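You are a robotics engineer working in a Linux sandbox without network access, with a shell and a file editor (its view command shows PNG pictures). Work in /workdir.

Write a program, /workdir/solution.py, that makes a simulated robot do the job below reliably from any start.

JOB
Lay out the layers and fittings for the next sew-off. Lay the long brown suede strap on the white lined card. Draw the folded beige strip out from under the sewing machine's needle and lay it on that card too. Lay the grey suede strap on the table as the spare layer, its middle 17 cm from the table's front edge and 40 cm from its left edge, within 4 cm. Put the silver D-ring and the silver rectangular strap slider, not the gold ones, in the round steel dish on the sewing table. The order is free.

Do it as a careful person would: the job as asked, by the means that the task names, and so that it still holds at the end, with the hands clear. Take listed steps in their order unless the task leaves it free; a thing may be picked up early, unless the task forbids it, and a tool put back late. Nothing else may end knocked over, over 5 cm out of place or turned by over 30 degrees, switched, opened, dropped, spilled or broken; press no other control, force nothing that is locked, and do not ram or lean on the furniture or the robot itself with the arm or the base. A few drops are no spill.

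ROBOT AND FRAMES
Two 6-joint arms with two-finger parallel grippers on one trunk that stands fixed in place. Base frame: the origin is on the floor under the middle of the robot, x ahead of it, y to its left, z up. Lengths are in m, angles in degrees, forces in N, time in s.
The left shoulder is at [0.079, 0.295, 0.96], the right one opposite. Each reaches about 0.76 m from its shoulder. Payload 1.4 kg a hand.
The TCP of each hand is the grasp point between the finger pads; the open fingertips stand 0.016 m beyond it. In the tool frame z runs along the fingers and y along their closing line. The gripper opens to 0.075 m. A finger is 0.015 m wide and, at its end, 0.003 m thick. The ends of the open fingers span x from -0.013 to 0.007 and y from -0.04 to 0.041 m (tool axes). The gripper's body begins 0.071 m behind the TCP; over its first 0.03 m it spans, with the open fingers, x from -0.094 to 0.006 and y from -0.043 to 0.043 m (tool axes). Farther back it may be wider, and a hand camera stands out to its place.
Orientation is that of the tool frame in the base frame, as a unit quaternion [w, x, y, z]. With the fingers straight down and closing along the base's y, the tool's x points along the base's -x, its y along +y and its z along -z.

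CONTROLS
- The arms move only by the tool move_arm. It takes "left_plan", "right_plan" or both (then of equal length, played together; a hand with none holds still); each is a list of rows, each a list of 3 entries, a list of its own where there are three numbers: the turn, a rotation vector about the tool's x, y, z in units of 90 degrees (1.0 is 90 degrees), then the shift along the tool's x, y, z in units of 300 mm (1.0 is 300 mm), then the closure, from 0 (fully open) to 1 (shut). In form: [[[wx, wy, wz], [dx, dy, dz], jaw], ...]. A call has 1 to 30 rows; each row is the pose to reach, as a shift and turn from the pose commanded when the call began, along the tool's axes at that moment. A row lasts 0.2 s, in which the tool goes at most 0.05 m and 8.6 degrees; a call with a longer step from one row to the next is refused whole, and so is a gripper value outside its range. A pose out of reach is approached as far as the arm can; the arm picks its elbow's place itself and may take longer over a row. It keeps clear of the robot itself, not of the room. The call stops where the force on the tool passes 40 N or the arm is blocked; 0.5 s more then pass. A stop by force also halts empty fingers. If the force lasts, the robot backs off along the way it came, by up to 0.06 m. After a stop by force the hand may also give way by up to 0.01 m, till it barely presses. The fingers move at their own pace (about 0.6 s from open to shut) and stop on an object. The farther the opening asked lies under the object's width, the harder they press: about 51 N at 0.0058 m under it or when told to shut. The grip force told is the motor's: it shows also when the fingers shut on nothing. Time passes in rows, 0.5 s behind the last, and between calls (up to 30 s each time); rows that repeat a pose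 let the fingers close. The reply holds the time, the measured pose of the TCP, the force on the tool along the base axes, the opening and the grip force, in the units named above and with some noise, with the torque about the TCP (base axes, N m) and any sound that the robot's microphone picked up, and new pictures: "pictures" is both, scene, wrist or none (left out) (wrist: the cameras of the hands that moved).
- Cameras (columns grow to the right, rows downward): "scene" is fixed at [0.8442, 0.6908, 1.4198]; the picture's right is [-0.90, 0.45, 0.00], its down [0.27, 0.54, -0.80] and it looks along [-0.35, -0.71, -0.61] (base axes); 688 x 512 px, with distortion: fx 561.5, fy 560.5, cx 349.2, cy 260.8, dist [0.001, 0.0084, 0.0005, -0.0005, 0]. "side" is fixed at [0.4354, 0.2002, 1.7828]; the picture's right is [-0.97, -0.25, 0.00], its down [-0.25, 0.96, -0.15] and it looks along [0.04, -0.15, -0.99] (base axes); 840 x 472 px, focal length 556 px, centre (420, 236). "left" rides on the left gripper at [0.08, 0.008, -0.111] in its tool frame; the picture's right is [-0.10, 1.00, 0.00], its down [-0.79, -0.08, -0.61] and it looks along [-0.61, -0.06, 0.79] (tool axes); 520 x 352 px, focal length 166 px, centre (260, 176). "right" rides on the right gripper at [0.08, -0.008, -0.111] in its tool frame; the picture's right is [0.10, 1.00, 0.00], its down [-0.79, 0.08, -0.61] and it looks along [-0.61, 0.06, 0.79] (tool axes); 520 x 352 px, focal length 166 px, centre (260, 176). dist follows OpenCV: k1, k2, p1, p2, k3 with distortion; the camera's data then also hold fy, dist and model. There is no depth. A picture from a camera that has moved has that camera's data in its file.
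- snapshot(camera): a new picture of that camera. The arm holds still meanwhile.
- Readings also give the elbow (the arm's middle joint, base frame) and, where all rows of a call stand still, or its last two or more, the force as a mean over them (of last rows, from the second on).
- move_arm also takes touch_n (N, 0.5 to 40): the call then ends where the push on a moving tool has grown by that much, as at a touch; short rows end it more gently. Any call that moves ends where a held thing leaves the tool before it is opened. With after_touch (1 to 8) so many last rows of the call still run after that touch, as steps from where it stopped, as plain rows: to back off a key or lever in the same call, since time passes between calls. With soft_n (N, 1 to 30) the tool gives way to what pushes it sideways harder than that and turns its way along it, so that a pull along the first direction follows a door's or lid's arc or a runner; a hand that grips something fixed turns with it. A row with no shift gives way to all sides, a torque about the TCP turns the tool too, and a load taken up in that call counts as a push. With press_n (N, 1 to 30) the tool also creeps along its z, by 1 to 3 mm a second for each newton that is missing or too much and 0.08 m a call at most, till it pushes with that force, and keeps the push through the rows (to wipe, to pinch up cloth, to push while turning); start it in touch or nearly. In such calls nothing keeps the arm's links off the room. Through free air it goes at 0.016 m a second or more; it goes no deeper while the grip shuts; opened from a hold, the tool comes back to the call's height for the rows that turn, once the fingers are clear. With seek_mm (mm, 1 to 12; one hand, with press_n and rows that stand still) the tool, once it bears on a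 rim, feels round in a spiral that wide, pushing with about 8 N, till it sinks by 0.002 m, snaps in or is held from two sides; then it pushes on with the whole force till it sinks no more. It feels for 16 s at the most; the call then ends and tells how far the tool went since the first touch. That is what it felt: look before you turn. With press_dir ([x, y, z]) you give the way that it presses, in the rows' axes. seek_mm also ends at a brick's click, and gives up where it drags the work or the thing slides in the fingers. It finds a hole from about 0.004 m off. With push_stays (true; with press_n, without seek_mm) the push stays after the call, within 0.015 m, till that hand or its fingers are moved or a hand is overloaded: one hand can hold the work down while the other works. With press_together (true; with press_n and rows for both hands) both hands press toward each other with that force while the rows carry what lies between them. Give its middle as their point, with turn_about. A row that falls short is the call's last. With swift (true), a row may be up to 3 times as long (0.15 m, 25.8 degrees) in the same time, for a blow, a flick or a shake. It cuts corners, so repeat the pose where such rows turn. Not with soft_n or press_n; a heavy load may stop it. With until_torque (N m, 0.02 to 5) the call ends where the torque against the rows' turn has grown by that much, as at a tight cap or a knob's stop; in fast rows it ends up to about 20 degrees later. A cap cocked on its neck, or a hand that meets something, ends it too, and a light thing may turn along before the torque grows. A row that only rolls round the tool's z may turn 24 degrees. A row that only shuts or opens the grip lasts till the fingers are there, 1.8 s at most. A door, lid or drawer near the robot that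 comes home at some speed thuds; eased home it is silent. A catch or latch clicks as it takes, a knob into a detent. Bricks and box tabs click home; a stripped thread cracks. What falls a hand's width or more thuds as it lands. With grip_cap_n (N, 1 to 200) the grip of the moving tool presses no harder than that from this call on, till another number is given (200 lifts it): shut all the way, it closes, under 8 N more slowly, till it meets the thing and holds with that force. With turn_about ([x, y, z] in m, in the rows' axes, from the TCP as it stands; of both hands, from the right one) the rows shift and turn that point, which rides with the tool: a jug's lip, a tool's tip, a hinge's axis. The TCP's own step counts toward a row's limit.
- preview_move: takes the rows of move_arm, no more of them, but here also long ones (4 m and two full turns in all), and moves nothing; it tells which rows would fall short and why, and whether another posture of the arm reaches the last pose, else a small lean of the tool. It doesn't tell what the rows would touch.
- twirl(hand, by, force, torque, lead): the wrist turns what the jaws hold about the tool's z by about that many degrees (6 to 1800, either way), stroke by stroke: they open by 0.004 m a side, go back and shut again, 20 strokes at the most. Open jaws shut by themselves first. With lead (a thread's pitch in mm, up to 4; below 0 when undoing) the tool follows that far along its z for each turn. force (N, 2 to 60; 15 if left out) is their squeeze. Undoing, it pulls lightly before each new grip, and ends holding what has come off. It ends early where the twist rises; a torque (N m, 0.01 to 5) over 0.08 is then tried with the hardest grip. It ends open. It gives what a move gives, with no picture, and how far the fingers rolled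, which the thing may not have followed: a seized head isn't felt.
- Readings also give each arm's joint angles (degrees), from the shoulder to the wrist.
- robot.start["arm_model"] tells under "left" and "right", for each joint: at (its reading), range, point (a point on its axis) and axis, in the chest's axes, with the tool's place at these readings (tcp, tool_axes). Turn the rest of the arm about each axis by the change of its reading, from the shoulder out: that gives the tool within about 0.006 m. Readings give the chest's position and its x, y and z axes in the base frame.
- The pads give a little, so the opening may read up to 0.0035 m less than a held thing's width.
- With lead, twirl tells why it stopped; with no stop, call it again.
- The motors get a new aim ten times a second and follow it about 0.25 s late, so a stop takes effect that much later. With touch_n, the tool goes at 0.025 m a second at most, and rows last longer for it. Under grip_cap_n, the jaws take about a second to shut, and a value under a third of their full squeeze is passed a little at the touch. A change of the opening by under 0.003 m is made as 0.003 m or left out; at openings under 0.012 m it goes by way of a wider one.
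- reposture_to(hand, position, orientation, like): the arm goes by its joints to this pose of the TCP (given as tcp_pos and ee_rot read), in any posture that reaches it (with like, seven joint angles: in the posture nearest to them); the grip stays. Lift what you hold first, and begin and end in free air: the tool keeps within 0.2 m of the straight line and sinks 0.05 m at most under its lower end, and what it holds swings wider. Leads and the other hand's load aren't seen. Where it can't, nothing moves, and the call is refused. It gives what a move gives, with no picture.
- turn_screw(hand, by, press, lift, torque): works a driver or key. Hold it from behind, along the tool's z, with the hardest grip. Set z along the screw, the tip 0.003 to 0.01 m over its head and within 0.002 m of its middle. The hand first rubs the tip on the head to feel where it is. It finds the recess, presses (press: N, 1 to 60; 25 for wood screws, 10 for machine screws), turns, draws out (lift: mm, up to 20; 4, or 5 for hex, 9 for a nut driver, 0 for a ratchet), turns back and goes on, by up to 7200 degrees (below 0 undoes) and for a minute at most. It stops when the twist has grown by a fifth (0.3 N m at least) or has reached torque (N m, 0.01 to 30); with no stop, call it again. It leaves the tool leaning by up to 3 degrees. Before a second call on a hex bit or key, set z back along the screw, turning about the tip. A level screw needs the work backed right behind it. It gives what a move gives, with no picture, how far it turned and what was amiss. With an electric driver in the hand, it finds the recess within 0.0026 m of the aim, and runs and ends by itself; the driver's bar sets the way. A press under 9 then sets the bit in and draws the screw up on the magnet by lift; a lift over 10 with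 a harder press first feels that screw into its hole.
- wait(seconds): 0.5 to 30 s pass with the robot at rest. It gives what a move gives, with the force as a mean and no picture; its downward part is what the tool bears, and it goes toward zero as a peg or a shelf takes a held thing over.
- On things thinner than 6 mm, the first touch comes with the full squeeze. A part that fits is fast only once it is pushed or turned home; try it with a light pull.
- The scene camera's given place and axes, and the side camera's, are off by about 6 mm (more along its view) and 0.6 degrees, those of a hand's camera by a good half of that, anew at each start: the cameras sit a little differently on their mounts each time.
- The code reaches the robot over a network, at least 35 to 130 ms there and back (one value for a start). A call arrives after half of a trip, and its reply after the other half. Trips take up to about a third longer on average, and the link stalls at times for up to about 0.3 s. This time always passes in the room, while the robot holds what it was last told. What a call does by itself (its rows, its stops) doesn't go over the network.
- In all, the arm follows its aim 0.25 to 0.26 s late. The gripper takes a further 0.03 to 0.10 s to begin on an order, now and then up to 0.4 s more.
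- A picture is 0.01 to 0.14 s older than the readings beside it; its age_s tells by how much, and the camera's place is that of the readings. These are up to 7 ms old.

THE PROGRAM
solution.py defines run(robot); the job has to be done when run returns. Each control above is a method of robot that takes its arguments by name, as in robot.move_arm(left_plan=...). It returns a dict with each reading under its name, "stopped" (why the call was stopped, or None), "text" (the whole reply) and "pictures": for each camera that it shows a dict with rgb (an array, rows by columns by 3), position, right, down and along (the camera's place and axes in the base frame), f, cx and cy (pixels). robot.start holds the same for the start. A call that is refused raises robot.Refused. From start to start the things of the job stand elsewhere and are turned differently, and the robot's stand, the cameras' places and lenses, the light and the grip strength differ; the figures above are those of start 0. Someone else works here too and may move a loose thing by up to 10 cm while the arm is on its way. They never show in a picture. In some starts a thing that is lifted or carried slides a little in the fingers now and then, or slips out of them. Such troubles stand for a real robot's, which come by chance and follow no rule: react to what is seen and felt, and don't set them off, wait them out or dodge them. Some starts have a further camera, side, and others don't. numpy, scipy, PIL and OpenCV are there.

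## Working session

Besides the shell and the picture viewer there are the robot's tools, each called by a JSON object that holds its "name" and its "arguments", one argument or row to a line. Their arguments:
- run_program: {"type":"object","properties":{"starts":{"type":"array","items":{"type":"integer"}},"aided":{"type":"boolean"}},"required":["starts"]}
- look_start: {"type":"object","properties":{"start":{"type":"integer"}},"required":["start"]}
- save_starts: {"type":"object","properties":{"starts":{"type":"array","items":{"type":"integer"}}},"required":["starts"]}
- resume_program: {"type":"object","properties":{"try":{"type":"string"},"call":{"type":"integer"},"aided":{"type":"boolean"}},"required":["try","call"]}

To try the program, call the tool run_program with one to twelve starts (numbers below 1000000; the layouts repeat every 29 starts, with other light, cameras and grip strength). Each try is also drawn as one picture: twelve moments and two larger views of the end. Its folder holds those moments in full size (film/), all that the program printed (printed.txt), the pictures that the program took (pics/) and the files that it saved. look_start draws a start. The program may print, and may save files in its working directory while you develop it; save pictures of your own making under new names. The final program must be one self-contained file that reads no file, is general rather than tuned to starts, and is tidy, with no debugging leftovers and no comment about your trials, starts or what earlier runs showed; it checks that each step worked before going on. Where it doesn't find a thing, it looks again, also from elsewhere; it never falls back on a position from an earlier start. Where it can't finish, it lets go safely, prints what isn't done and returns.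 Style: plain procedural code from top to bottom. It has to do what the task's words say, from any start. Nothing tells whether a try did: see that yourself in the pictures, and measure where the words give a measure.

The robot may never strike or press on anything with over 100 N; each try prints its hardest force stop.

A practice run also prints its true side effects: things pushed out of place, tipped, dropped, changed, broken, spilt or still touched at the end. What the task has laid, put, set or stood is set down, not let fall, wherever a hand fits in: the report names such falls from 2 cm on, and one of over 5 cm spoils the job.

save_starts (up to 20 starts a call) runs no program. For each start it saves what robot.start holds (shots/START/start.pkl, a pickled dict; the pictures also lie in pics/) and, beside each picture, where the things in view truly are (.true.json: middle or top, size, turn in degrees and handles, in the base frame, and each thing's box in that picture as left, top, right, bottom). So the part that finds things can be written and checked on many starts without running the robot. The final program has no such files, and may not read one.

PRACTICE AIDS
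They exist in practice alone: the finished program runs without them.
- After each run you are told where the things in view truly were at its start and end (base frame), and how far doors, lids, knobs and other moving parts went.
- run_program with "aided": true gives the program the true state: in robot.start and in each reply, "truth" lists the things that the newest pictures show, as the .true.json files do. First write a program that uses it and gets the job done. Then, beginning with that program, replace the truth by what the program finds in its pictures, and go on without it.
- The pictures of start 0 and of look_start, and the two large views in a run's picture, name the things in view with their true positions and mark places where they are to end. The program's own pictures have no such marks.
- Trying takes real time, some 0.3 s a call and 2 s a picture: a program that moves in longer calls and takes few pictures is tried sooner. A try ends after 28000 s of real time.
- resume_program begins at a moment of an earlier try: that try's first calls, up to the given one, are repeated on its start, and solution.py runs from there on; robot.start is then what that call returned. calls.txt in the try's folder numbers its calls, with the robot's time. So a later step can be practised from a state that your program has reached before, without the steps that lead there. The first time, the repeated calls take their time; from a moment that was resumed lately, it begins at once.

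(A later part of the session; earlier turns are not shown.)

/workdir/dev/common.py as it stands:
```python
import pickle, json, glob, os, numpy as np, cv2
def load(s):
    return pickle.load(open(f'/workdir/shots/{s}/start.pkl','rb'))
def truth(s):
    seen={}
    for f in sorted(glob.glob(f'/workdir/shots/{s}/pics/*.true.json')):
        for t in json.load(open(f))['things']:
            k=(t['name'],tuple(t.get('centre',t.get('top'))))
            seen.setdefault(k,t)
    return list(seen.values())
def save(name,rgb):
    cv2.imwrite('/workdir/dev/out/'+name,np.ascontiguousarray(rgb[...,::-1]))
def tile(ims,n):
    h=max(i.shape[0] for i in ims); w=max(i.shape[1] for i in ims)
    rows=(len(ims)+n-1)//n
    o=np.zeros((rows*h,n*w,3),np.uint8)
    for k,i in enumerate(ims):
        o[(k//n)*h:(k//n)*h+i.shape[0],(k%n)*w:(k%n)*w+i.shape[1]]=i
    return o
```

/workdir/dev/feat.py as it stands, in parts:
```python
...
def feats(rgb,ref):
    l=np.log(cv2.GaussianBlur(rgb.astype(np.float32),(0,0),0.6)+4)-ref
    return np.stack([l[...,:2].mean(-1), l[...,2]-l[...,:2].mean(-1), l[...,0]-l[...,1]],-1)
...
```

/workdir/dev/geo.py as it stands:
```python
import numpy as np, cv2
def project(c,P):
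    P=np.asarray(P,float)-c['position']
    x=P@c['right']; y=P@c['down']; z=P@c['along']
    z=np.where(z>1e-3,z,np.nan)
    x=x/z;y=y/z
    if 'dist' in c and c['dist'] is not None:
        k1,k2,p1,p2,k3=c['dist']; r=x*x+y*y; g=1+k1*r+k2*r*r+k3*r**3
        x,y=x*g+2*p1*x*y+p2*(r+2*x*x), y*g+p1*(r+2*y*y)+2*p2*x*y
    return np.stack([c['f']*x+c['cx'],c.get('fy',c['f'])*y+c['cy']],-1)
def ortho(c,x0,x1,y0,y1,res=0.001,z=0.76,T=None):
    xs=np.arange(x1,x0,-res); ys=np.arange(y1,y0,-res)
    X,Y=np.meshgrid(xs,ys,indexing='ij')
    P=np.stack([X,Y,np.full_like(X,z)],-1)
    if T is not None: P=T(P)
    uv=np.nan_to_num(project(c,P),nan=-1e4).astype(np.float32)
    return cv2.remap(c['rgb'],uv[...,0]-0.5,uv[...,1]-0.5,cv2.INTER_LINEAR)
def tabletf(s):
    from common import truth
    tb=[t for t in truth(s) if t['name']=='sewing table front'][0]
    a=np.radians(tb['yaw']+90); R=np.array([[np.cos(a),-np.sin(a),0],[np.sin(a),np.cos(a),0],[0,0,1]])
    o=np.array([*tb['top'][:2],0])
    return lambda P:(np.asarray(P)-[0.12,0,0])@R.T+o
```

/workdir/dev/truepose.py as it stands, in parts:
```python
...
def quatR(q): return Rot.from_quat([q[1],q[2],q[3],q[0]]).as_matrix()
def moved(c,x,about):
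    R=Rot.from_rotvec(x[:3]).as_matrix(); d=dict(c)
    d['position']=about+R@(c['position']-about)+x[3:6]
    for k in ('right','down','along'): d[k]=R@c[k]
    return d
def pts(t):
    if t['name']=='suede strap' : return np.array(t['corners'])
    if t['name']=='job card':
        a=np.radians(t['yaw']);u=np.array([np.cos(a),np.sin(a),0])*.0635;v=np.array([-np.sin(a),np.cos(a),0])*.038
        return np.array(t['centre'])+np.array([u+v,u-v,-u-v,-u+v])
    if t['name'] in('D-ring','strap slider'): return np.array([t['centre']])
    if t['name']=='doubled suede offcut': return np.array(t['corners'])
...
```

View /workdir/dev/out/w.png

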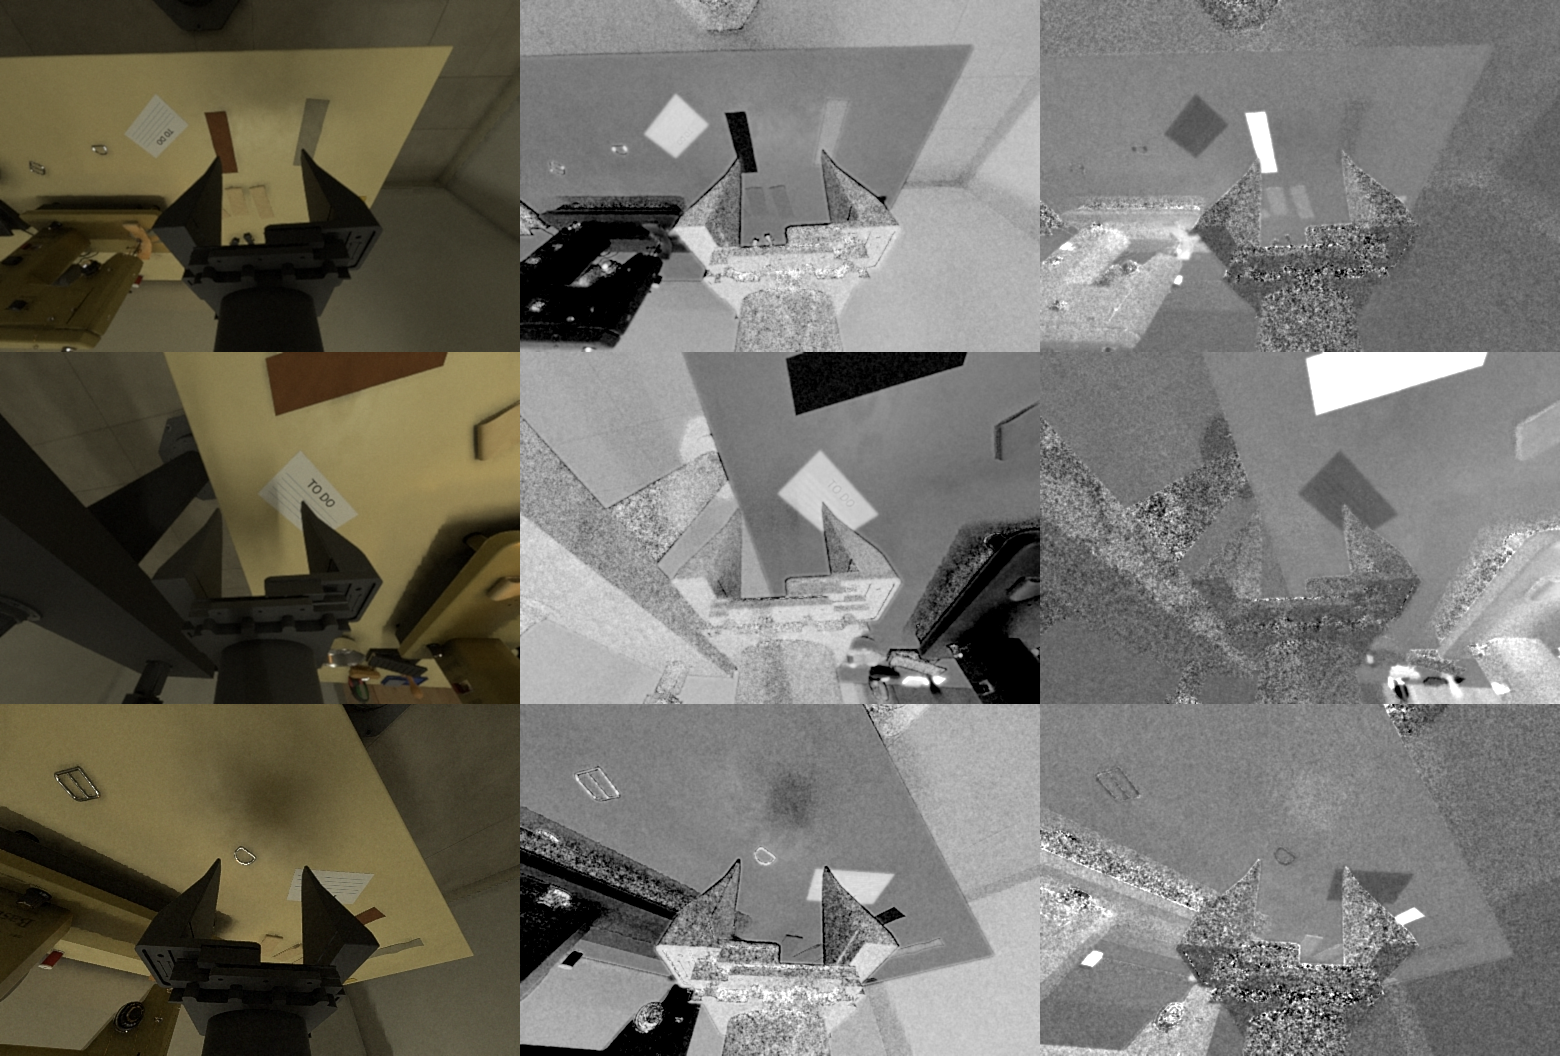

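```bash
cd /workdir/dev; cat > edgefit.py <<'E'
from feat import *
from truepose import moved,pts,quatR
from scipy.optimize import least_squares
from scipy import ndimage as ndi
SIG={'card':(0.1,0.3,-0.07),'brown':(-0.78,-0.41,0.33),'grey':(-0.28,0.11,-0.02),'table':(0.7,-0.15,0.02)}
WT=np.array([1,2.5,4.])
def model(s,things):
    T=tabletf(s); out=[]
    def poly(C,name,closed=True,step=0.008):
        C=np.array(C); m=C.mean(0)
        for i in range(len(C) if closed else len(C)-1):
            a,b=C[i],C[(i+1)%len(C)]; L=np.linalg.norm(b-a); t=(b-a)/L
            n=np.array([-t[1],t[0],0]); n*=np.sign(n@(m-a))
            for u in np.arange(0.006,L-0.004,step): out.append((a+u*t,t,n,SIG[name]))
    for t in things:
        if t['name']=='job card': poly(pts(t)+[0,0,0.0007],'card')
        if t['name']=='suede strap': poly(np.c_[pts(t)[:,:2],[0.7625]*4],'brown' if np.linalg.norm(T([0.16,0.36,0.76])-t['centre'])<0.03 else 'grey')
    poly(T([[0.84,0.76,0.76],[-0.01,0.76,0.76],[-0.01,-0.76,0.76]]),'table',False,0.025)
    return [np.array(a) for a in zip(*out)]
def tableref(c,T):
    o=ortho(c,0,0.25,-0.4,0.65,0.004,T=T).reshape(-1,3); o=o[o.sum(1)>150]
    return np.log(np.median(o,0)+4)
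def fit(c,s,things,about,dbg=None):
    P,Tn,N,Sg=model(s,things); F=feats(c['rgb'],tableref(c,tabletf(s)))
    x=np.zeros(6); H,W=F.shape[:2]
    for rng in (18,12,6,3,3):
        d=moved(c,x,about); uv=project(d,P); t=project(d,P+0.001*Tn)-uv; n=np.c_[-t[:,1],t[:,0]]; n/=np.linalg.norm(n,axis=1,keepdims=True)
        n*=np.sign(((project(d,P+0.001*N)-uv)*n).sum(1))[:,None]
        ok=np.isfinite(uv).all(1)&(uv[:,0]>3)&(uv[:,0]<W-3)&(uv[:,1]>3)&(uv[:,1]<H-3)
        uv=np.nan_to_num(uv);n=np.nan_to_num(n)
        o=np.arange(-rng-2,rng+2.01,0.5); q=(uv[:,None]+o[None,:,None]*n[:,None]-0.5).astype(np.float32)
        pr=cv2.remap(F.astype(np.float32),q[...,0],q[...,1],cv2.INTER_LINEAR,borderMode=cv2.BORDER_REPLICATE)
        ins,out=pr[:,8:],pr[:,:-8]; st=(ins-out)*WT; sg=Sg*WT; nn=np.linalg.norm(sg,axis=1)
        a=(st*sg[:,None]).sum(-1)/nn[:,None]**2; off=np.linalg.norm(st-a[...,None]*sg[:,None],axis=-1)/nn[:,None]
        tb=Sg[:,0]>0.5
        tside=np.where(tb[:,None,None],ins,out)
        good=(a>0.45)&(off<0.5*a)&(np.abs(tside[...,0])<0.6)&(np.abs(tside[...,1])<0.12)&((a<1.6)|tb[:,None])
        g=((pr[:,5:-3]-pr[:,3:-5])*WT*sg[:,None]).sum(-1)
        g=np.where(good,g,0); k=np.clip(g.argmax(1),1,g.shape[1]-2); i=np.arange(len(k))
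        g0,g1,g2=g[i,k-1],g[i,k],g[i,k+1]; ok&=(g0>0)&(g1>0)&(g2>0)
        e=o[4:-4][k]+0.5*np.clip(0.5*(g0-g2)/np.minimum(g0-2*g1+g2,-1e-9),-.5,.5)
        m=uv+e[:,None]*n
        res=lambda x:np.r_[np.nan_to_num(((project(moved(c,x,about),P[ok])-m[ok])*n[ok]).sum(1)),x[:3]/0.05,x[3:]/0.01]
        sol=least_squares(res,x,loss='cauchy',f_scale=rng/5); x=sol.x
    cov=np.linalg.inv(sol.jac.T@sol.jac)
    return x,ok.sum(),np.median(np.abs(sol.fun[:-6])) if ok.any() else 9,np.sqrt(np.diag(cov))
if __name__=='__main__':
    import sys,re
    for run in sys.argv[1:]:
        s=int(re.search(r'start(\d+)',run).group(1))
        L=pickle.load(open(run+'/log.pkl','rb')); print(run)
        for l in L:
            r=l[2]
            for h in ('left','right'):
                if h in r['pictures']:
                    p=np.array(r[h+'_tcp_pos']); x,n,e,sd=fit(r['pictures'][h],s,truth(s),p)
                    if sd[:3].max()>0.012: continue
                    q=np.array(r[h+'_joint angles']); a=np.radians(q[0]*(-1 if h=='left' else 1)); A=np.array([[np.cos(a),np.sin(a),0],[-np.sin(a),np.cos(a),0],[0,0,1]])
                    print(h[0],np.round(q[[0,1,3,4,5,6]]).astype(int),'rot(rad,tan,z)',np.round(np.degrees(A@x[:3]),1),'mm',np.round(A@x[3:]*1000).astype(int),n,round(e,2),np.round(np.degrees(sd[:3].max()),1))
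E
python3 edgefit.py ../runs/004_start1 ../runs/004_start3 ../runs/004_start10 2>/dev/null
```

```text
../runs/004_start1
l [32 17 82 81 89 32] rot(rad,tan,z) [-0.1  3.3  4.4] mm [-1  6  8] 140 0.36 0.6
r [15 12 88 80 90 16] rot(rad,tan,z) [0.5 4.2 6.9] mm [ 2 -9  0] 143 0.26 0.2
l [ 0 29 68 83 90  0] rot(rad,tan,z) [-1.   3.3  4.3] mm [0 1 9] 126 0.41 0.4
l [ 0 46 62 71 90  0] rot(rad,tan,z) [-0.7  3.3  4.5] mm [-1  0  9] 141 0.36 0.2
l [ 23  46  69  66  90 -36] rot(rad,tan,z) [-0.1  2.9  4.3] mm [-7  9 10] 127 0.32 0.6
l [17 46 69 66 90 36] rot(rad,tan,z) [-0.3  3.4  4.2] mm [0 4 9] 165 0.35 0.1
l [14 35 88 58 90 78] rot(rad,tan,z) [0.1 4.2 4.1] mm [4 3 9] 86 0.28 0.3
l [30 43 71 56 90  0] rot(rad,tan,z) [-0.3  4.1  4.2] mm [-6  8  7] 108 0.37 0.6
l [ 12  46  58  66  90 -18] rot(rad,tan,z) [-1.4  3.5  3.9] mm [-6  3  7] 124 0.51 0.3
l [33 45 57 66 90 18] rot(rad,tan,z) [-0.7  3.9  4. ] mm [-6  9  6] 110 0.37 0.4
l [10 41 55 83 90  0] rot(rad,tan,z) [-0.7  3.1  4.3] mm [-1  2  9] 163 0.46 0.2
r [ 0 30 66 83 90  0] rot(rad,tan,z) [0.6 4.1 6.7] mm [-1 -4  3] 147 0.25 0.2
r [16 45 70 66 90 36] rot(rad,tan,z) [0.9 4.1 6.4] mm [-7 -8 -1] 51 0.2 0.7
r [24 37 84 59 90 64] rot(rad,tan,z) [0.3 4.4 6.7] mm [-7 -5 -1] 66 0.11 0.5
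r [ 8 44 60 65 90 18] rot(rad,tan,z) [-0.2  4.9  6.9] mm [-5 -8 -4] 50 0.17 0.6
r [ 37  44  60  65  90 -18] rot(rad,tan,z) [-0.6  4.7  6.4] mm [ -3 -19  -4] 101 0.24 0.6
r [10 40 56 83 90  0] rot(rad,tan,z) [0.4 4.1 6.6] mm [-2 -9  2] 165 0.28 0.2
../runs/004_start3
l [42 12 88 80 90 42] rot(rad,tan,z) [-0.1  1.2 -0.2] mm [1 4 1] 116 0.33 0.4
r [29 11 89 80 90 28] rot(rad,tan,z) [-0.6 -1.3  2.8] mm [2 2 1] 139 0.24 0.2
l [ 0 30 66 83 90  0] rot(rad,tan,z) [-0.   1.7 -0. ] mm [ 4 -4  1] 128 0.29 0.3
l [ 0 46 61 72 90  0] rot(rad,tan,z) [ 0.   1.7 -0. ] mm [ 4 -4  0] 103 0.28 0.2
l [ 23  46  69  66  90 -36] rot(rad,tan,z) [ 0.3  2.1 -0.1] mm [ 1 -2  1] 108 0.22 0.4
l [16 46 69 66 90 36] rot(rad,tan,z) [-0.1  1.7 -0.2] mm [ 5  1 -2] 138 0.26 0.2
l [14 35 88 58 90 78] rot(rad,tan,z) [-0.7  1.2  0. ] mm [3 4 1] 75 0.26 0.4
l [30 43 70 56 90  0] rot(rad,tan,z) [-0.   2.9 -0.1] mm [ 4  3 -1] 79 0.32 0.5
l [ 36  37  84  59  90 -64] rot(rad,tan,z) [-0.1  2.5  0.2] mm [-2  0 -2] 64 0.13 0.6
l [25 39 75 41 90  0] rot(rad,tan,z) [ 0.3  1.9 -0.3] mm [ 2 -2 -2] 44 0.07 0.7
l [ 12  44  61  65  90 -18] rot(rad,tan,z) [ 0.3  2.2 -0.3] mm [ 3 -5  0] 93 0.24 0.4
l [33 45 59 66 90 18] rot(rad,tan,z) [-0.1  2.7 -0.3] mm [ 5  3 -1] 88 0.21 0.6
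l [10 41 56 83 90  0] rot(rad,tan,z) [-0.2  1.8  0. ] mm [ 4 -2  0] 140 0.31 0.2
r [ 0 30 66 84 90  0] rot(rad,tan,z) [-0.6 -1.2  2.4] mm [-1 -1  1] 101 0.25 0.3
r [ 23  46  69  66  90 -36] rot(rad,tan,z) [-1.1 -1.   2.3] mm [1 1 2] 77 0.12 0.6
r [ 26  35  88  58  90 -78] rot(rad,tan,z) [-1.4 -1.8  2.1] mm [2 1 5] 58 0.21 0.3
r [30 44 70 56 90  0] rot(rad,tan,z) [-1.4 -1.   2.1] mm [-1  2  4] 153 0.25 0.3
r [24 37 84 59 90 64] rot(rad,tan,z) [-0.8 -0.2  2.7] mm [1 5 3] 65 0.12 0.7
r [25 40 74 42 90  0] rot(rad,tan,z) [-2.  -1.4  2.1] mm [-3  5  4] 116 0.38 0.4
r [25 37 81 23 90  0] rot(rad,tan,z) [-2.5 -0.8  1.4] mm [-6  4  7] 64 0.19 0.4
r [ 37  44  60  66  90 -18] rot(rad,tan,z) [-1.5 -1.   2.1] mm [0 3 3] 105 0.25 0.4
r [10 42 55 84 90  0] rot(rad,tan,z) [-0.9 -1.2  2.4] mm [-1  0  3] 129 0.35 0.3
../runs/004_start10
l [30 14 86 81 90 30] rot(rad,tan,z) [-0.8 -4.5  1.1] mm [  2 -10   0] 150 0.35 0.3
l [ 0 30 66 84 90  0] rot(rad,tan,z) [-1.1 -4.4  1.3] mm [-2  0  1] 128 0.28 0.4
l [ 24  45  70  66  90 -36] rot(rad,tan,z) [-0.9 -4.2  1.3] mm [-1 -3  2] 128 0.25 0.7
l [17 46 69 66 90 36] rot(rad,tan,z) [-1.3 -4.3  1.3] mm [-2 -5  2] 141 0.4 0.3
l [14 35 88 58 90 78] rot(rad,tan,z) [-0.9 -4.2  1.1] mm [-1 -7  4] 121 0.38 0.3
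l [ 12  44  60  66  90 -18] rot(rad,tan,z) [-1.4 -4.3  0.9] mm [-3 -1  4] 126 0.25 0.2
l [33 45 59 66 90 18] rot(rad,tan,z) [-0.9 -3.2  0.9] mm [ 2 -9  3] 117 0.26 0.7
r [ 0 30 66 84 90  0] rot(rad,tan,z) [-1.5  2.  -2. ] mm [-4 -3  5] 127 0.33 0.4
r [ 26  35  88  59  90 -79] rot(rad,tan,z) [-2.2  2.1 -2.2] mm [ -2 -14   7] 42 0.22 0.4
r [30 43 71 56 90  0] rot(rad,tan,z) [-2.3  2.2 -2.3] mm [-8 -9  3] 131 0.4 0.5
r [25 37 81 23 90  0] rot(rad,tan,z) [-0.8  2.6 -2.6] mm [-11  -7  -3] 94 0.33 0.6
r [ 37  44  60  65  90 -18] rot(rad,tan,z) [-2.3  2.  -2.3] mm [-8 -9  1] 99 0.23 0.5
r [10 41 56 83 90  0] rot(rad,tan,z) [-2.   1.9 -1.9] mm [-4 -4  6] 138 0.32 0.3
```

```bash
cd /workdir/dev; cat > kin.py <<'E'
import numpy as np
from scipy.spatial.transform import Rotation as Rot
LIVE=[0,1,3,4,5,6]
def rot(v): return Rot.from_rotvec(v).as_matrix()
def read_arm(start,hand):
    m=start['arm_model'][hand]; A=np.array(start['chest axes']).T; o=np.array(start['chest position'])
    ax=np.array(m['axis'])[LIVE]@A.T
    return dict(at=np.radians(m['at'])[LIVE],range=np.radians(m['range'])[LIVE],point=np.array(m['point'])[LIVE]@A.T+o,axis=ax/np.linalg.norm(ax,axis=1,keepdims=True),
       tcp=A@m['tcp']+o,R=Rot.from_matrix(A@np.array(m['tool_axes']).T).as_matrix())
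def fk(arm,q):
    q=np.atleast_2d(q); R=np.tile(np.eye(3),(len(q),1,1)); t=np.zeros((len(q),3)); P=[];W=[]
    for j in range(6):
        P.append(R@arm['point'][j]+t); W.append(R@arm['axis'][j])
        R=R@rot((q[:,j]-arm['at'][j])[:,None]*arm['axis'][j]); t=P[-1]-R@arm['point'][j]
    return R@arm['tcp']+t,R@arm['R'],np.stack(P,1),np.stack(W,1)
def ik(arm,p,R,margin=3):
    p=np.atleast_2d(p);R=np.reshape(R,(-1,3,3))
    q=np.tile(np.radians([0,40,75,50,90,0.]),(len(p),1)); d=p-arm['point'][0]
    q[:,0]=np.arctan2(d[:,1],d[:,0])*arm['axis'][0,2]
    lo,hi=arm['range'].T+np.radians([[margin],[-margin]])
    for i in range(40):
        pp,RR,P,W=fk(arm,q)
        e=np.c_[p-pp,0.2*Rot.from_matrix(R@RR.transpose(0,2,1)).as_rotvec()]
        J=np.concatenate([np.cross(W,pp[:,None]-P),0.2*W],2)
        dq=np.linalg.solve(J@J.transpose(0,2,1)+2e-4*np.eye(6),J@e[...,None])[...,0]
        q=np.clip(q+dq*np.minimum(1,0.5/np.abs(dq).max(1,keepdims=True).clip(1e-9)),lo,hi)
    return q,np.linalg.norm(e,axis=1)
def toolR(yaw,tilt=0.0,lean=0):
    return rot([0,0,np.radians(yaw)])@rot([np.radians(lean),0,0])@rot([0,-np.radians(tilt),0])@np.diag([-1.,1,-1])
E
python3 -c "
from common import *
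from geo import *
from kin import *
done=set()
for s in range(29):
    d=load(s); T=tabletf(s); tip=T([0.36,0.1,0.822]); k=tuple(np.round(tip,2))
    if k in done: continue
    done.add(k); v=T([1,0,0])-T([0,0,0]); yaw=np.degrees(np.arctan2(v[1],v[0]))
    for h in ('left','right'):
        arm=read_arm(d,h); out=[]
        for tilt in (45,50,55,60,65,70):
          for skew in (0,15 if h=='right' else -15):
            R=toolR(yaw+skew,tilt); q,e=ik(arm,tip-0.016*R[:,2],R)
            out.append('%d/%d:%s'%(tilt,skew,'%d'%np.degrees(q[0,2]) if e[0]<0.001 else 'x%d'%(e[0]*1000)))
        print(s,tip[:2].round(2),h[0],*out)
arm=read_arm(load(0),'left')
L=pickle.load(open('../runs/004_start1/log.pkl','rb')); arm=read_arm(L[0][2],'left')
print([np.round((fk(arm,np.radians(l[2]['left_joint angles'])[LIVE])[0][0]-l[2]['left_tcp_pos'])*1000,1).tolist() for l in L[:13]])
"

```

```text
0 [ 0.7  -0.05] l 45/0:x54 45/-15:x43 50/0:x41 50/-15:x28 55/0:x28 55/-15:x19 60/0:x29 60/-15:19 65/0:x3 65/-15:41 70/0:32 70/-15:50
0 [ 0.7  -0.05] r 45/0:x18 45/15:x4 50/0:23 50/15:39 55/0:44 55/15:53 60/0:55 60/15:63 65/0:63 65/15:70 70/0:69 70/15:75
2 [ 0.75 -0.05] l 45/0:x87 45/-15:x78 50/0:x75 50/-15:x64 55/0:x62 55/-15:x50 60/0:x51 60/-15:x38 65/0:x41 65/-15:x26 70/0:x30 70/-15:x18
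2 [ 0.75 -0.05] r 45/0:x50 45/15:x44 50/0:x36 50/15:x29 55/0:x23 55/15:x21 60/0:x8 60/15:19 65/0:27 65/15:41 70/0:41 70/15:51
3 [ 0.65 -0.05] l 45/0:x22 45/-15:x7 50/0:x6 50/-15:34 55/0:32 55/-15:50 60/0:46 60/-15:60 65/0:56 65/-15:67 70/0:62 70/-15:73
3 [ 0.65 -0.05] r 45/0:51 45/15:58 50/0:62 50/15:68 55/0:70 55/15:76 60/0:77 60/15:83 65/0:83 65/15:88 70/0:87 70/15:93
4 [0.75 0.  ] l 45/0:x68 45/-15:x60 50/0:x54 50/-15:x45 55/0:x41 55/-15:x31 60/0:x29 60/-15:x28 65/0:x25 65/-15:x3 70/0:x6 70/-15:33
4 [0.75 0.  ] r 45/0:x68 45/15:x60 50/0:x54 50/15:x45 55/0:x41 55/15:x31 60/0:x29 60/15:x27 65/0:x25 65/15:x3 70/0:x6 70/15:32
5 [ 0.7 -0.1] l 45/0:x77 45/-15:x65 50/0:x65 50/-15:x51 55/0:x53 55/-15:x38 60/0:x42 60/-15:x25 65/0:x32 65/-15:x13 70/0:x27 70/-15:x1
5 [ 0.7 -0.1] r 45/0:26 45/15:36 50/0:47 50/15:52 55/0:59 55/15:63 60/0:67 60/15:71 65/0:74 65/15:78 70/0:79 70/15:82
7 [0.49 0.42] l 45/0:118 45/-15:123 50/0:123 50/-15:128 55/0:128 55/-15:133 60/0:132 60/-15:138 65/0:135 65/-15:141 70/0:138 70/-15:144
7 [0.49 0.42] r 45/0:x138 45/15:x136 50/0:x126 50/15:x122 55/0:x114 55/15:x110 60/0:x102 60/15:x98 65/0:x92 65/15:x88 70/0:x84 70/15:x79
9 [0.65 0.  ] l 45/0:24 45/-15:42 50/0:45 50/-15:56 55/0:57 55/-15:66 60/0:65 60/-15:73 65/0:72 65/-15:79 70/0:77 70/-15:84
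9 [0.65 0.  ] r 45/0:23 45/15:41 50/0:45 50/15:56 55/0:56 55/15:66 60/0:65 60/15:73 65/0:71 65/15:79 70/0:76 70/15:84
12 [0.7 0. ] l 45/0:x33 45/-15:x24 50/0:x45 50/-15:x6 55/0:x3 55/-15:35 60/0:36 60/-15:49 65/0:48 65/-15:59 70/0:56 70/-15:65
12 [0.7 0. ] r 45/0:x33 45/15:x24 50/0:x46 50/15:x6 55/0:x3 55/15:35 60/0:36 60/15:49 65/0:48 65/15:59 70/0:56 70/15:65
16 [ 0.75 -0.1 ] l 45/0:x110 45/-15:x99 50/0:x97 50/-15:x86 55/0:x86 55/-15:x73 60/0:x75 60/-15:x61 65/0:x66 65/-15:x50 70/0:x57 70/-15:x40
16 [ 0.75 -0.1 ] r 45/0:x36 45/15:x31 50/0:x21 50/15:x28 55/0:x4 55/15:19 60/0:35 60/15:43 65/0:48 65/15:54 70/0:56 70/15:61
[[-0.2, 0.2, 0.1], [0.1, 0.2, 0.2], [-0.2, 0.2, -0.1], [0.1, 0.2, 0.3], [0.0, -0.1, -0.1], [-0.1, -0.2, 0.0], [0.1, 0.1, 0.1], [0.2, -0.3, 0.1], [-0.2, -0.3, -0.1], [0.3, 0.3, 0.5], [0.1, 0.3, 0.4], [0.3, 0.0, 0.4], [0.2, -0.0, 0.3]]
```

```bash
cd /workdir/dev; sed -i 's/^    cov=np.linalg.inv/    if dbg is not None:\n        g=np.abs(sol.fun[:-6])<1.2; dbg.append((P[ok][g],m[ok][g],n[ok][g]))\n    cov=np.linalg.inv/' edgefit.py; cat > calfit.py <<'E'
from edgefit import *
from kin import *
import sys,re
np.set_printoptions(linewidth=200,suppress=True)
for run in sys.argv[1:]:
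    s=int(re.search(r'start(\d+)',run).group(1))
    L=pickle.load(open(run+'/log.pkl','rb')); print(run)
    for h in ('left','right'):
        arm=read_arm(L[0][2],h); obs=[]
        for l in L:
            r=l[2]
            if h in r['pictures']:
                dbg=[]; p=np.array(r[h+'_tcp_pos']); x,n,e,sd=fit(r['pictures'][h],s,truth(s),p,dbg)
                if sd[:3].max()<0.02: obs.append((r['pictures'][h],np.radians(r[h+'_joint angles'])[LIVE],dbg[0],x,p))
        def cam(x,c,q,mode):
            (p0,p1),(R0,R1),_,_=fk(arm,np.array([q,q+x[:6]]))
            Rc=np.c_[c['right'],c['down'],c['along']]; t=R0.T@(c['position']-p0); Rm=R0.T@Rc
            d=dict(c); 
            if mode==1: p1=p1+x[12:15]
            if mode==2: p1=p1+R1@x[12:15]
            d['position']=p1+R1@(t+x[9:12]); d['right'],d['down'],d['along']=(R1@rot(x[6:9])@Rm).T
            return d
        for mode in (0,1):
            def res(x):
                return np.concatenate([((project(cam(x,c,q,mode),P)-m)*n).sum(1) for c,q,(P,m,n),_,_ in obs]+[x[:6]/0.05,x[6:9]/0.006,x[9:12]/0.003,x[12:]/0.02])
            sol=least_squares(res,np.zeros(15),loss='soft_l1',f_scale=0.7); x=sol.x
            print(h,mode,len(obs),'dq',np.degrees(x[:6]).round(1),'mount',np.degrees(x[6:9]).round(1),(x[9:12]*1000).round(1),'base',(x[12:]*1000).round(1),'med px',np.median(np.abs(sol.fun)).round(2),np.percentile(np.abs(sol.fun),90).round(2))
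E
python3 calfit.py ../runs/004_start1 ../runs/004_start3 ../runs/004_start10 2>/dev/null
```

```text
../runs/004_start1
left 0 11 dq [-1.9  4.9 -4.7  4.1 -1.6  2.8] mount [-0.1 -1.  -0. ] [  6.2  -0.1 -21.2] base [0. 0. 0.] med px 1.24 3.64
left 1 11 dq [-0.6 -0.1  1.5  2.7 -0.8  3.7] mount [ 0.  -0.7 -0. ] [  4.5   0.3 -20.1] base [18.4  0.3 -9.1] med px 0.6 1.5
right 0 8 dq [-1.5  2.6 -1.4  2.5 -2.1 -8.1] mount [ 0.9  1.5 -0. ] [-9.8  1.5 -9.1] base [0. 0. 0.] med px 0.89 2.72
right 1 8 dq [ 0.5  1.1 -0.4  4.7  0.2 -6.2] mount [-0.7 -0.8  0. ] [ 8.7 -5.7 -5.7] base [24.2  1.7 -4.2] med px 0.34 1.0
../runs/004_start3
left 0 12 dq [-0.5  2.2 -2.3  1.8 -0.2 -0.2] mount [0.1 0.2 0.1] [-3.2 -3.2 -6.3] base [0. 0. 0.] med px 0.77 2.27
left 1 12 dq [ 0.2 -0.6  1.3  0.9  0.3  0.1] mount [0.3 0.3 0. ] [-4.1 -1.6 -6.4] base [10.  -1.2 -5.6] med px 0.47 1.22
right 0 11 dq [ 1.   0.1  0.4 -1.5  1.2 -1.6] mount [-0.4  0.   0. ] [ 4.  -1.7 -5.6] base [0. 0. 0.] med px 0.48 1.14
right 1 11 dq [ 0.4  0.7 -0.2 -1.8  0.8 -2. ] mount [-0.1  0.4 -0. ] [ 1.3 -0.7 -6.5] base [-6.4  1.2  1. ] med px 0.37 0.94
../runs/004_start10
left 0 8 dq [ 0.7 -2.8  8.  -9.5  0.1  1.6] mount [ 0.7  0.5 -0.1] [  2.8   1.7 -18.4] base [0. 0. 0.] med px 0.66 1.96
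left 1 8 dq [-0.5 -0.   1.6 -5.8 -0.9  0.7] mount [ 0.3  0.1 -0.1] [ 3.1  1.9 -9.9] base [-15.3  -1.1   0.8] med px 0.38 0.92
right 0 10 dq [-0.6  2.3 -1.3  1.2  0.6  1.3] mount [0.2 1.  0.1] [-1.8 -2.1 -9.6] base [0. 0. 0.] med px 0.62 1.92
right 1 10 dq [0.4 0.3 1.  1.7 1.3 2.3] mount [-0.  -0.1  0.1] [ 5.1 -2.6 -4.8] base [14.7  0.1  0.4] med px 0.5 1.4
```

```bash
cd /workdir/dev; python3 - <<'E'
s=open('calfit.py').read()
s=s.replace("if mode==2: p1=p1+R1@x[12:15]","""if mode==2: p1=p0+x[12:15]
            if mode==3: p1=p0+x[12:15]+x[15:24].reshape(3,3)@(p0-[0.45,0,0.85])
            if mode==4: p1=p1+x[12:15]+x[15:24].reshape(3,3)@(p0-[0.45,0,0.85])""").replace("(0,1):","(2,3,4):").replace("x[12:]/0.02]","x[12:15]/0.05,x[15:]/0.05]").replace("np.zeros(15)","np.zeros(24)").replace("(x[12:]*1000).round(1)","(x[12:15]*1000).round(1),(x[15:]*100).round(0)").replace("x[9:12]/0.003","x[9:12]/0.001")
open('calfit2.py','w').write(s)
E
python3 calfit2.py ../runs/004_start1 ../runs/004_start3 ../runs/004_start10 2>/dev/null
```

```text
../runs/004_start1
left 2 11 dq [-6.4  2.   2.   2.  -0.6 -1.9] mount [ 0.7 -2.4  0. ] [13.7 -0.  -8.1] base [ 7.3  7.7 -2.5] [0. 0. 0. 0. 0. 0. 0. 0. 0.] med px 0.89 2.23
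left 3 11 dq [-1.5  1.4  1.4  1.4 -0.7  3. ] mount [ 0.2 -0.8  0.1] [  6.6  -1.4 -10.7] base [ 4.4 13.6 -4.1] [-1. -1.  2. -1. -3. -1.  0.  0.  2.] med px 0.57 1.33
left 4 11 dq [-1.6  1.3  0.9  1.8 -0.7  2.7] mount [ 0.1 -0.5 -0. ] [  4.1   0.1 -12.9] base [ 8.5 -3.7  7.3] [-2.  2. -2. -3. -1. -0.  3. -1.  3.] med px 0.54 1.28
right 2 8 dq [-3.1  2.   2.   2.   0.9 -9.7] mount [-1.7 -1.6  0.1] [ 13.7 -12.5  -0.2] base [ 8.6 -1.9 -5.3] [0. 0. 0. 0. 0. 0. 0. 0. 0.] med px 0.62 1.75
right 3 8 dq [-2.1  1.5  1.5  1.5 -0.6 -8.9] mount [ 0.3 -0.1  0.1] [ 3.8 -7.8 -2.4] base [  2.  -10.1  -8.3] [-4.  1.  0. -2. -5. -2. -0. -4. -2.] med px 0.3 0.87
right 4 8 dq [ 0.3 -0.1 -0.1  4.6 -0.6 -6.6] mount [ 0.2 -0.1  0.2] [ 2.6 -2.4 -0.8] base [19.9 -1.3 -9.4] [-3.  1.  1. -3. -1. -2. -0. -3. -1.] med px 0.29 0.85
../runs/004_start3
left 2 12 dq [-1.9  0.8  0.8  0.8  0.3 -1.6] mount [ 0.6 -0.2  0.2] [-0.7 -1.3 -7.5] base [ 3.6  1.2 -7.3] [0. 0. 0. 0. 0. 0. 0. 0. 0.] med px 0.61 1.75
left 3 12 dq [-0.8  0.6  0.6  0.6  0.2 -0.8] mount [0.2 0.2 0.1] [-3.1 -1.8 -5.3] base [ 1.5  4.3 -6.5] [-1. -0.  1. -2. -2. -2.  0.  0.  1.] med px 0.42 1.06
left 4 12 dq [-0.7  0.8  1.5 -0.6  0.3 -0.6] mount [0.3 0.3 0.2] [-4.1 -1.8 -3.2] base [ 2.2 -4.5  8.2] [-1.  2. -3. -2. -1. -0.  2. -1.  2.] med px 0.4 1.06
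right 2 11 dq [ 1.  -0.6 -0.6 -0.6  0.9 -1.5] mount [0.1 0.5 0.1] [-0.5 -1.2 -5.8] base [-1.8  4.2 -2.9] [0. 0. 0. 0. 0. 0. 0. 0. 0.] med px 0.42 1.13
right 3 11 dq [ 0.6 -0.6 -0.6 -0.6  0.9 -1.9] mount [0.2 0.5 0.1] [ 0.5 -1.5 -2.9] base [-3.2  6.  -0.2] [-2. -2. -1. -0.  2.  0.  1. -1.  2.] med px 0.36 0.91
right 4 11 dq [-0.1  0.4  1.9 -3.9  0.9 -2.5] mount [ 0.   0.4 -0.1] [ 1.7  0.2 -0.5] base [-9.7  4.8 13.3] [-3. -2. -4.  1. -0. -1.  1. -1.  1.] med px 0.32 0.85
../runs/004_start10
left 2 8 dq [ 1.7 -1.9 -1.9 -1.9 -0.3  2.6] mount [ 0.3  1.  -0.1] [-1.4  0.4  1.8] base [-4.7 -3.6  5.2] [0. 0. 0. 0. 0. 0. 0. 0. 0.] med px 0.64 1.76
left 3 8 dq [ 2.1 -1.5 -1.5 -1.5 -0.3  3.2] mount [ 0.5  0.3 -0.1] [ 0.9  1.3 -0.7] base [-3.9 -7.   4.8] [ 0.  1.  1.  4.  1.  2.  4. -2.  2.] med px 0.41 1.09
left 4 8 dq [ 0.1  0.4  2.6 -7.2 -0.9  1.2] mount [ 0.2  0.1 -0.3] [ 3.1  1.5 -0.4] base [-13.4   6.   18.2] [-3. -0. -4.  3. -1.  2.  1. -1.  1.] med px 0.36 0.9
right 2 10 dq [-1.7  1.1  1.1  1.1  0.6  0.1] mount [-0.   0.1  0.1] [ 3.3 -2.1 -7.8] base [ 4.3 -5.7 -9.3] [0. 0. 0. 0. 0. 0. 0. 0. 0.] med px 0.69 1.88
right 3 10 dq [-1.   0.7  0.7  0.7  2.2  0.9] mount [-0.1 -0.1  0.2] [ 4.1 -2.2 -6.9] base [  0.4  -6.6 -11.4] [-3.  0. -0.  0. -2. -2.  1. -4.  2.] med px 0.41 0.86
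right 4 10 dq [-0.8  0.7  2.9 -1.7  2.2  0.9] mount [-0.1  0.   0.3] [ 4.7 -1.4 -0.1] base [ 0.4  8.3 14.3] [-5. -4. -6.  1. -2. -3.  2. -3.  3.] med px 0.36 0.87
```

```bash
cd /workdir/dev
python3 -c "
from common import *
from geo import *
from truepose import quatR
ims=[]
for s,h in ((19,'left'),(10,'left'),(0,'left'),(5,'right')):
    d=load(s); c=d['pictures']['scene']; p=np.array(d[h+'_tcp_pos']); R=quatR(d[h+'_ee_rot'])
    K=3; im=cv2.resize(np.clip(c['rgb']*2.5,0,255).astype(np.uint8),None,fx=K,fy=K,interpolation=cv2.INTER_CUBIC)
    f=lambda x,y,z:tuple((project(c,p+R@[x,y,z])*K).astype(int).tolist())
    for x in np.arange(-0.15,0.11,0.05): cv2.line(im,f(x,0,0),f(x,0,-0.3),(0,255,0),1)
    for z in np.arange(0,-0.31,-0.05): cv2.line(im,f(-0.15,0,z),f(0.1,0,z),(0,255,0),1)
    cv2.circle(im,f(0.08,0.008,-0.111),4,(255,0,0),-1)
    for y in(-1,1): cv2.circle(im,f(0,y*0.039,0.016),3,(255,0,0),-1); cv2.circle(im,f(-0.094,y*0.043,-0.071),3,(255,0,255),-1)
    u,v=f(-0.02,0,-0.11); im=cv2.copyMakeBorder(im,400,400,400,400,0)[v+400-300:v+400+300,u+400-350:u+400+350]
    ims.append(im)
save('w.png',tile(ims,2))
"
```

```text
(no output)
```

View /workdir/dev/out/w.png

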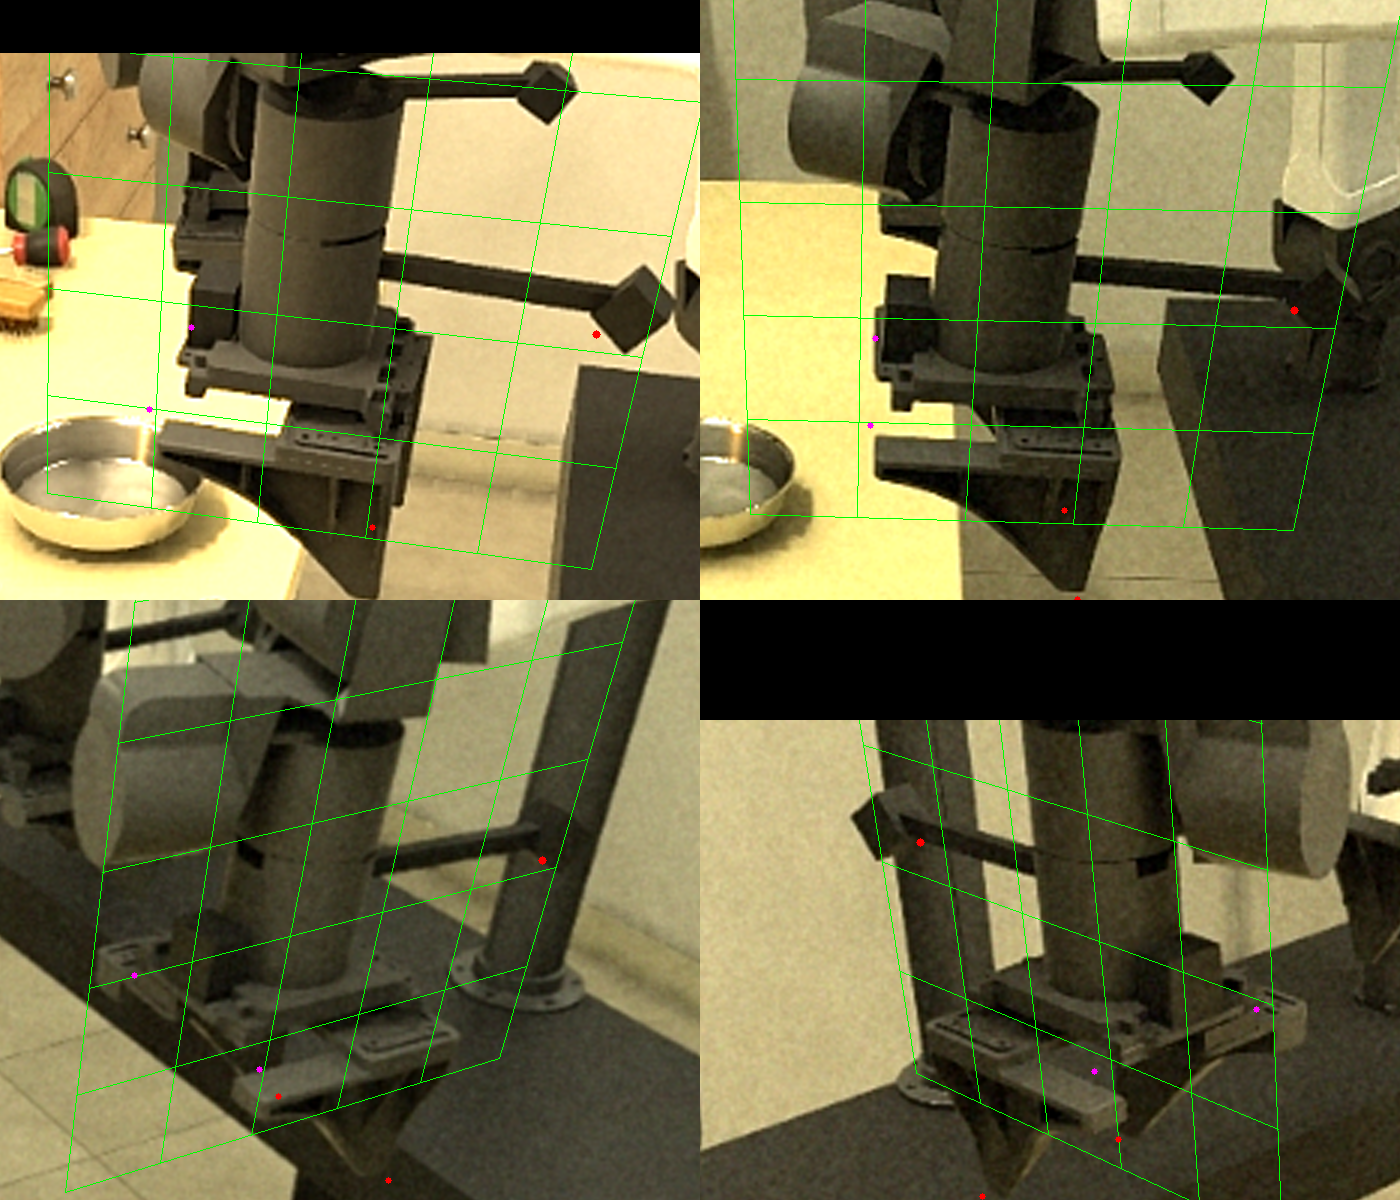

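```bash
cd /workdir/dev
python3 -c "
from feat import *
from edgefit import *
import re
out=[]
for name in ('D-ring','strap slider'):
  ims=[]
  for run in ('004_start1','004_start3','004_start10'):
    s=int(re.search(r'start(\d+)',run).group(1)); L=pickle.load(open('../runs/'+run+'/log.pkl','rb'))
    t=[t for t in truth(s) if t['name']==name][0]; a=np.radians(t['yaw']); R=np.array([[np.cos(a),-np.sin(a),0],[np.sin(a),np.cos(a),0],[0,0,1]])
    c=[]
    for l in L:
        for h in('left','right'):
            if h in l[2]['pictures']:
                pic=l[2]['pictures'][h]; uv=project(pic,t['centre'])
                if 40<uv[0]<480 and 30<uv[1]<140: c.append((np.linalg.norm(pic['position']-t['centre']),len(c),pic,np.array(l[2][h+'_tcp_pos'])))
    for d,_,pic,p in sorted(c)[:2]:
        x=fit(pic,s,truth(s),p)[0]
        o=ortho(moved(pic,x,p),-0.035,0.035,-0.035,0.035,0.00025,z=0.762,T=lambda P:P@R.T+[*t['centre'][:2],0])[:280,:280].copy()
        o=np.clip(o*1.5,0,255).astype(np.uint8)
        for k in range(20,280,40): o[k,::4]=(255,0,0); o[::4,k]=(255,0,0)
        ims.append(o)
  out+=ims[:6]
save('w.png',tile(out,6))
" 2>/dev/null
```

```text
(no output)
```

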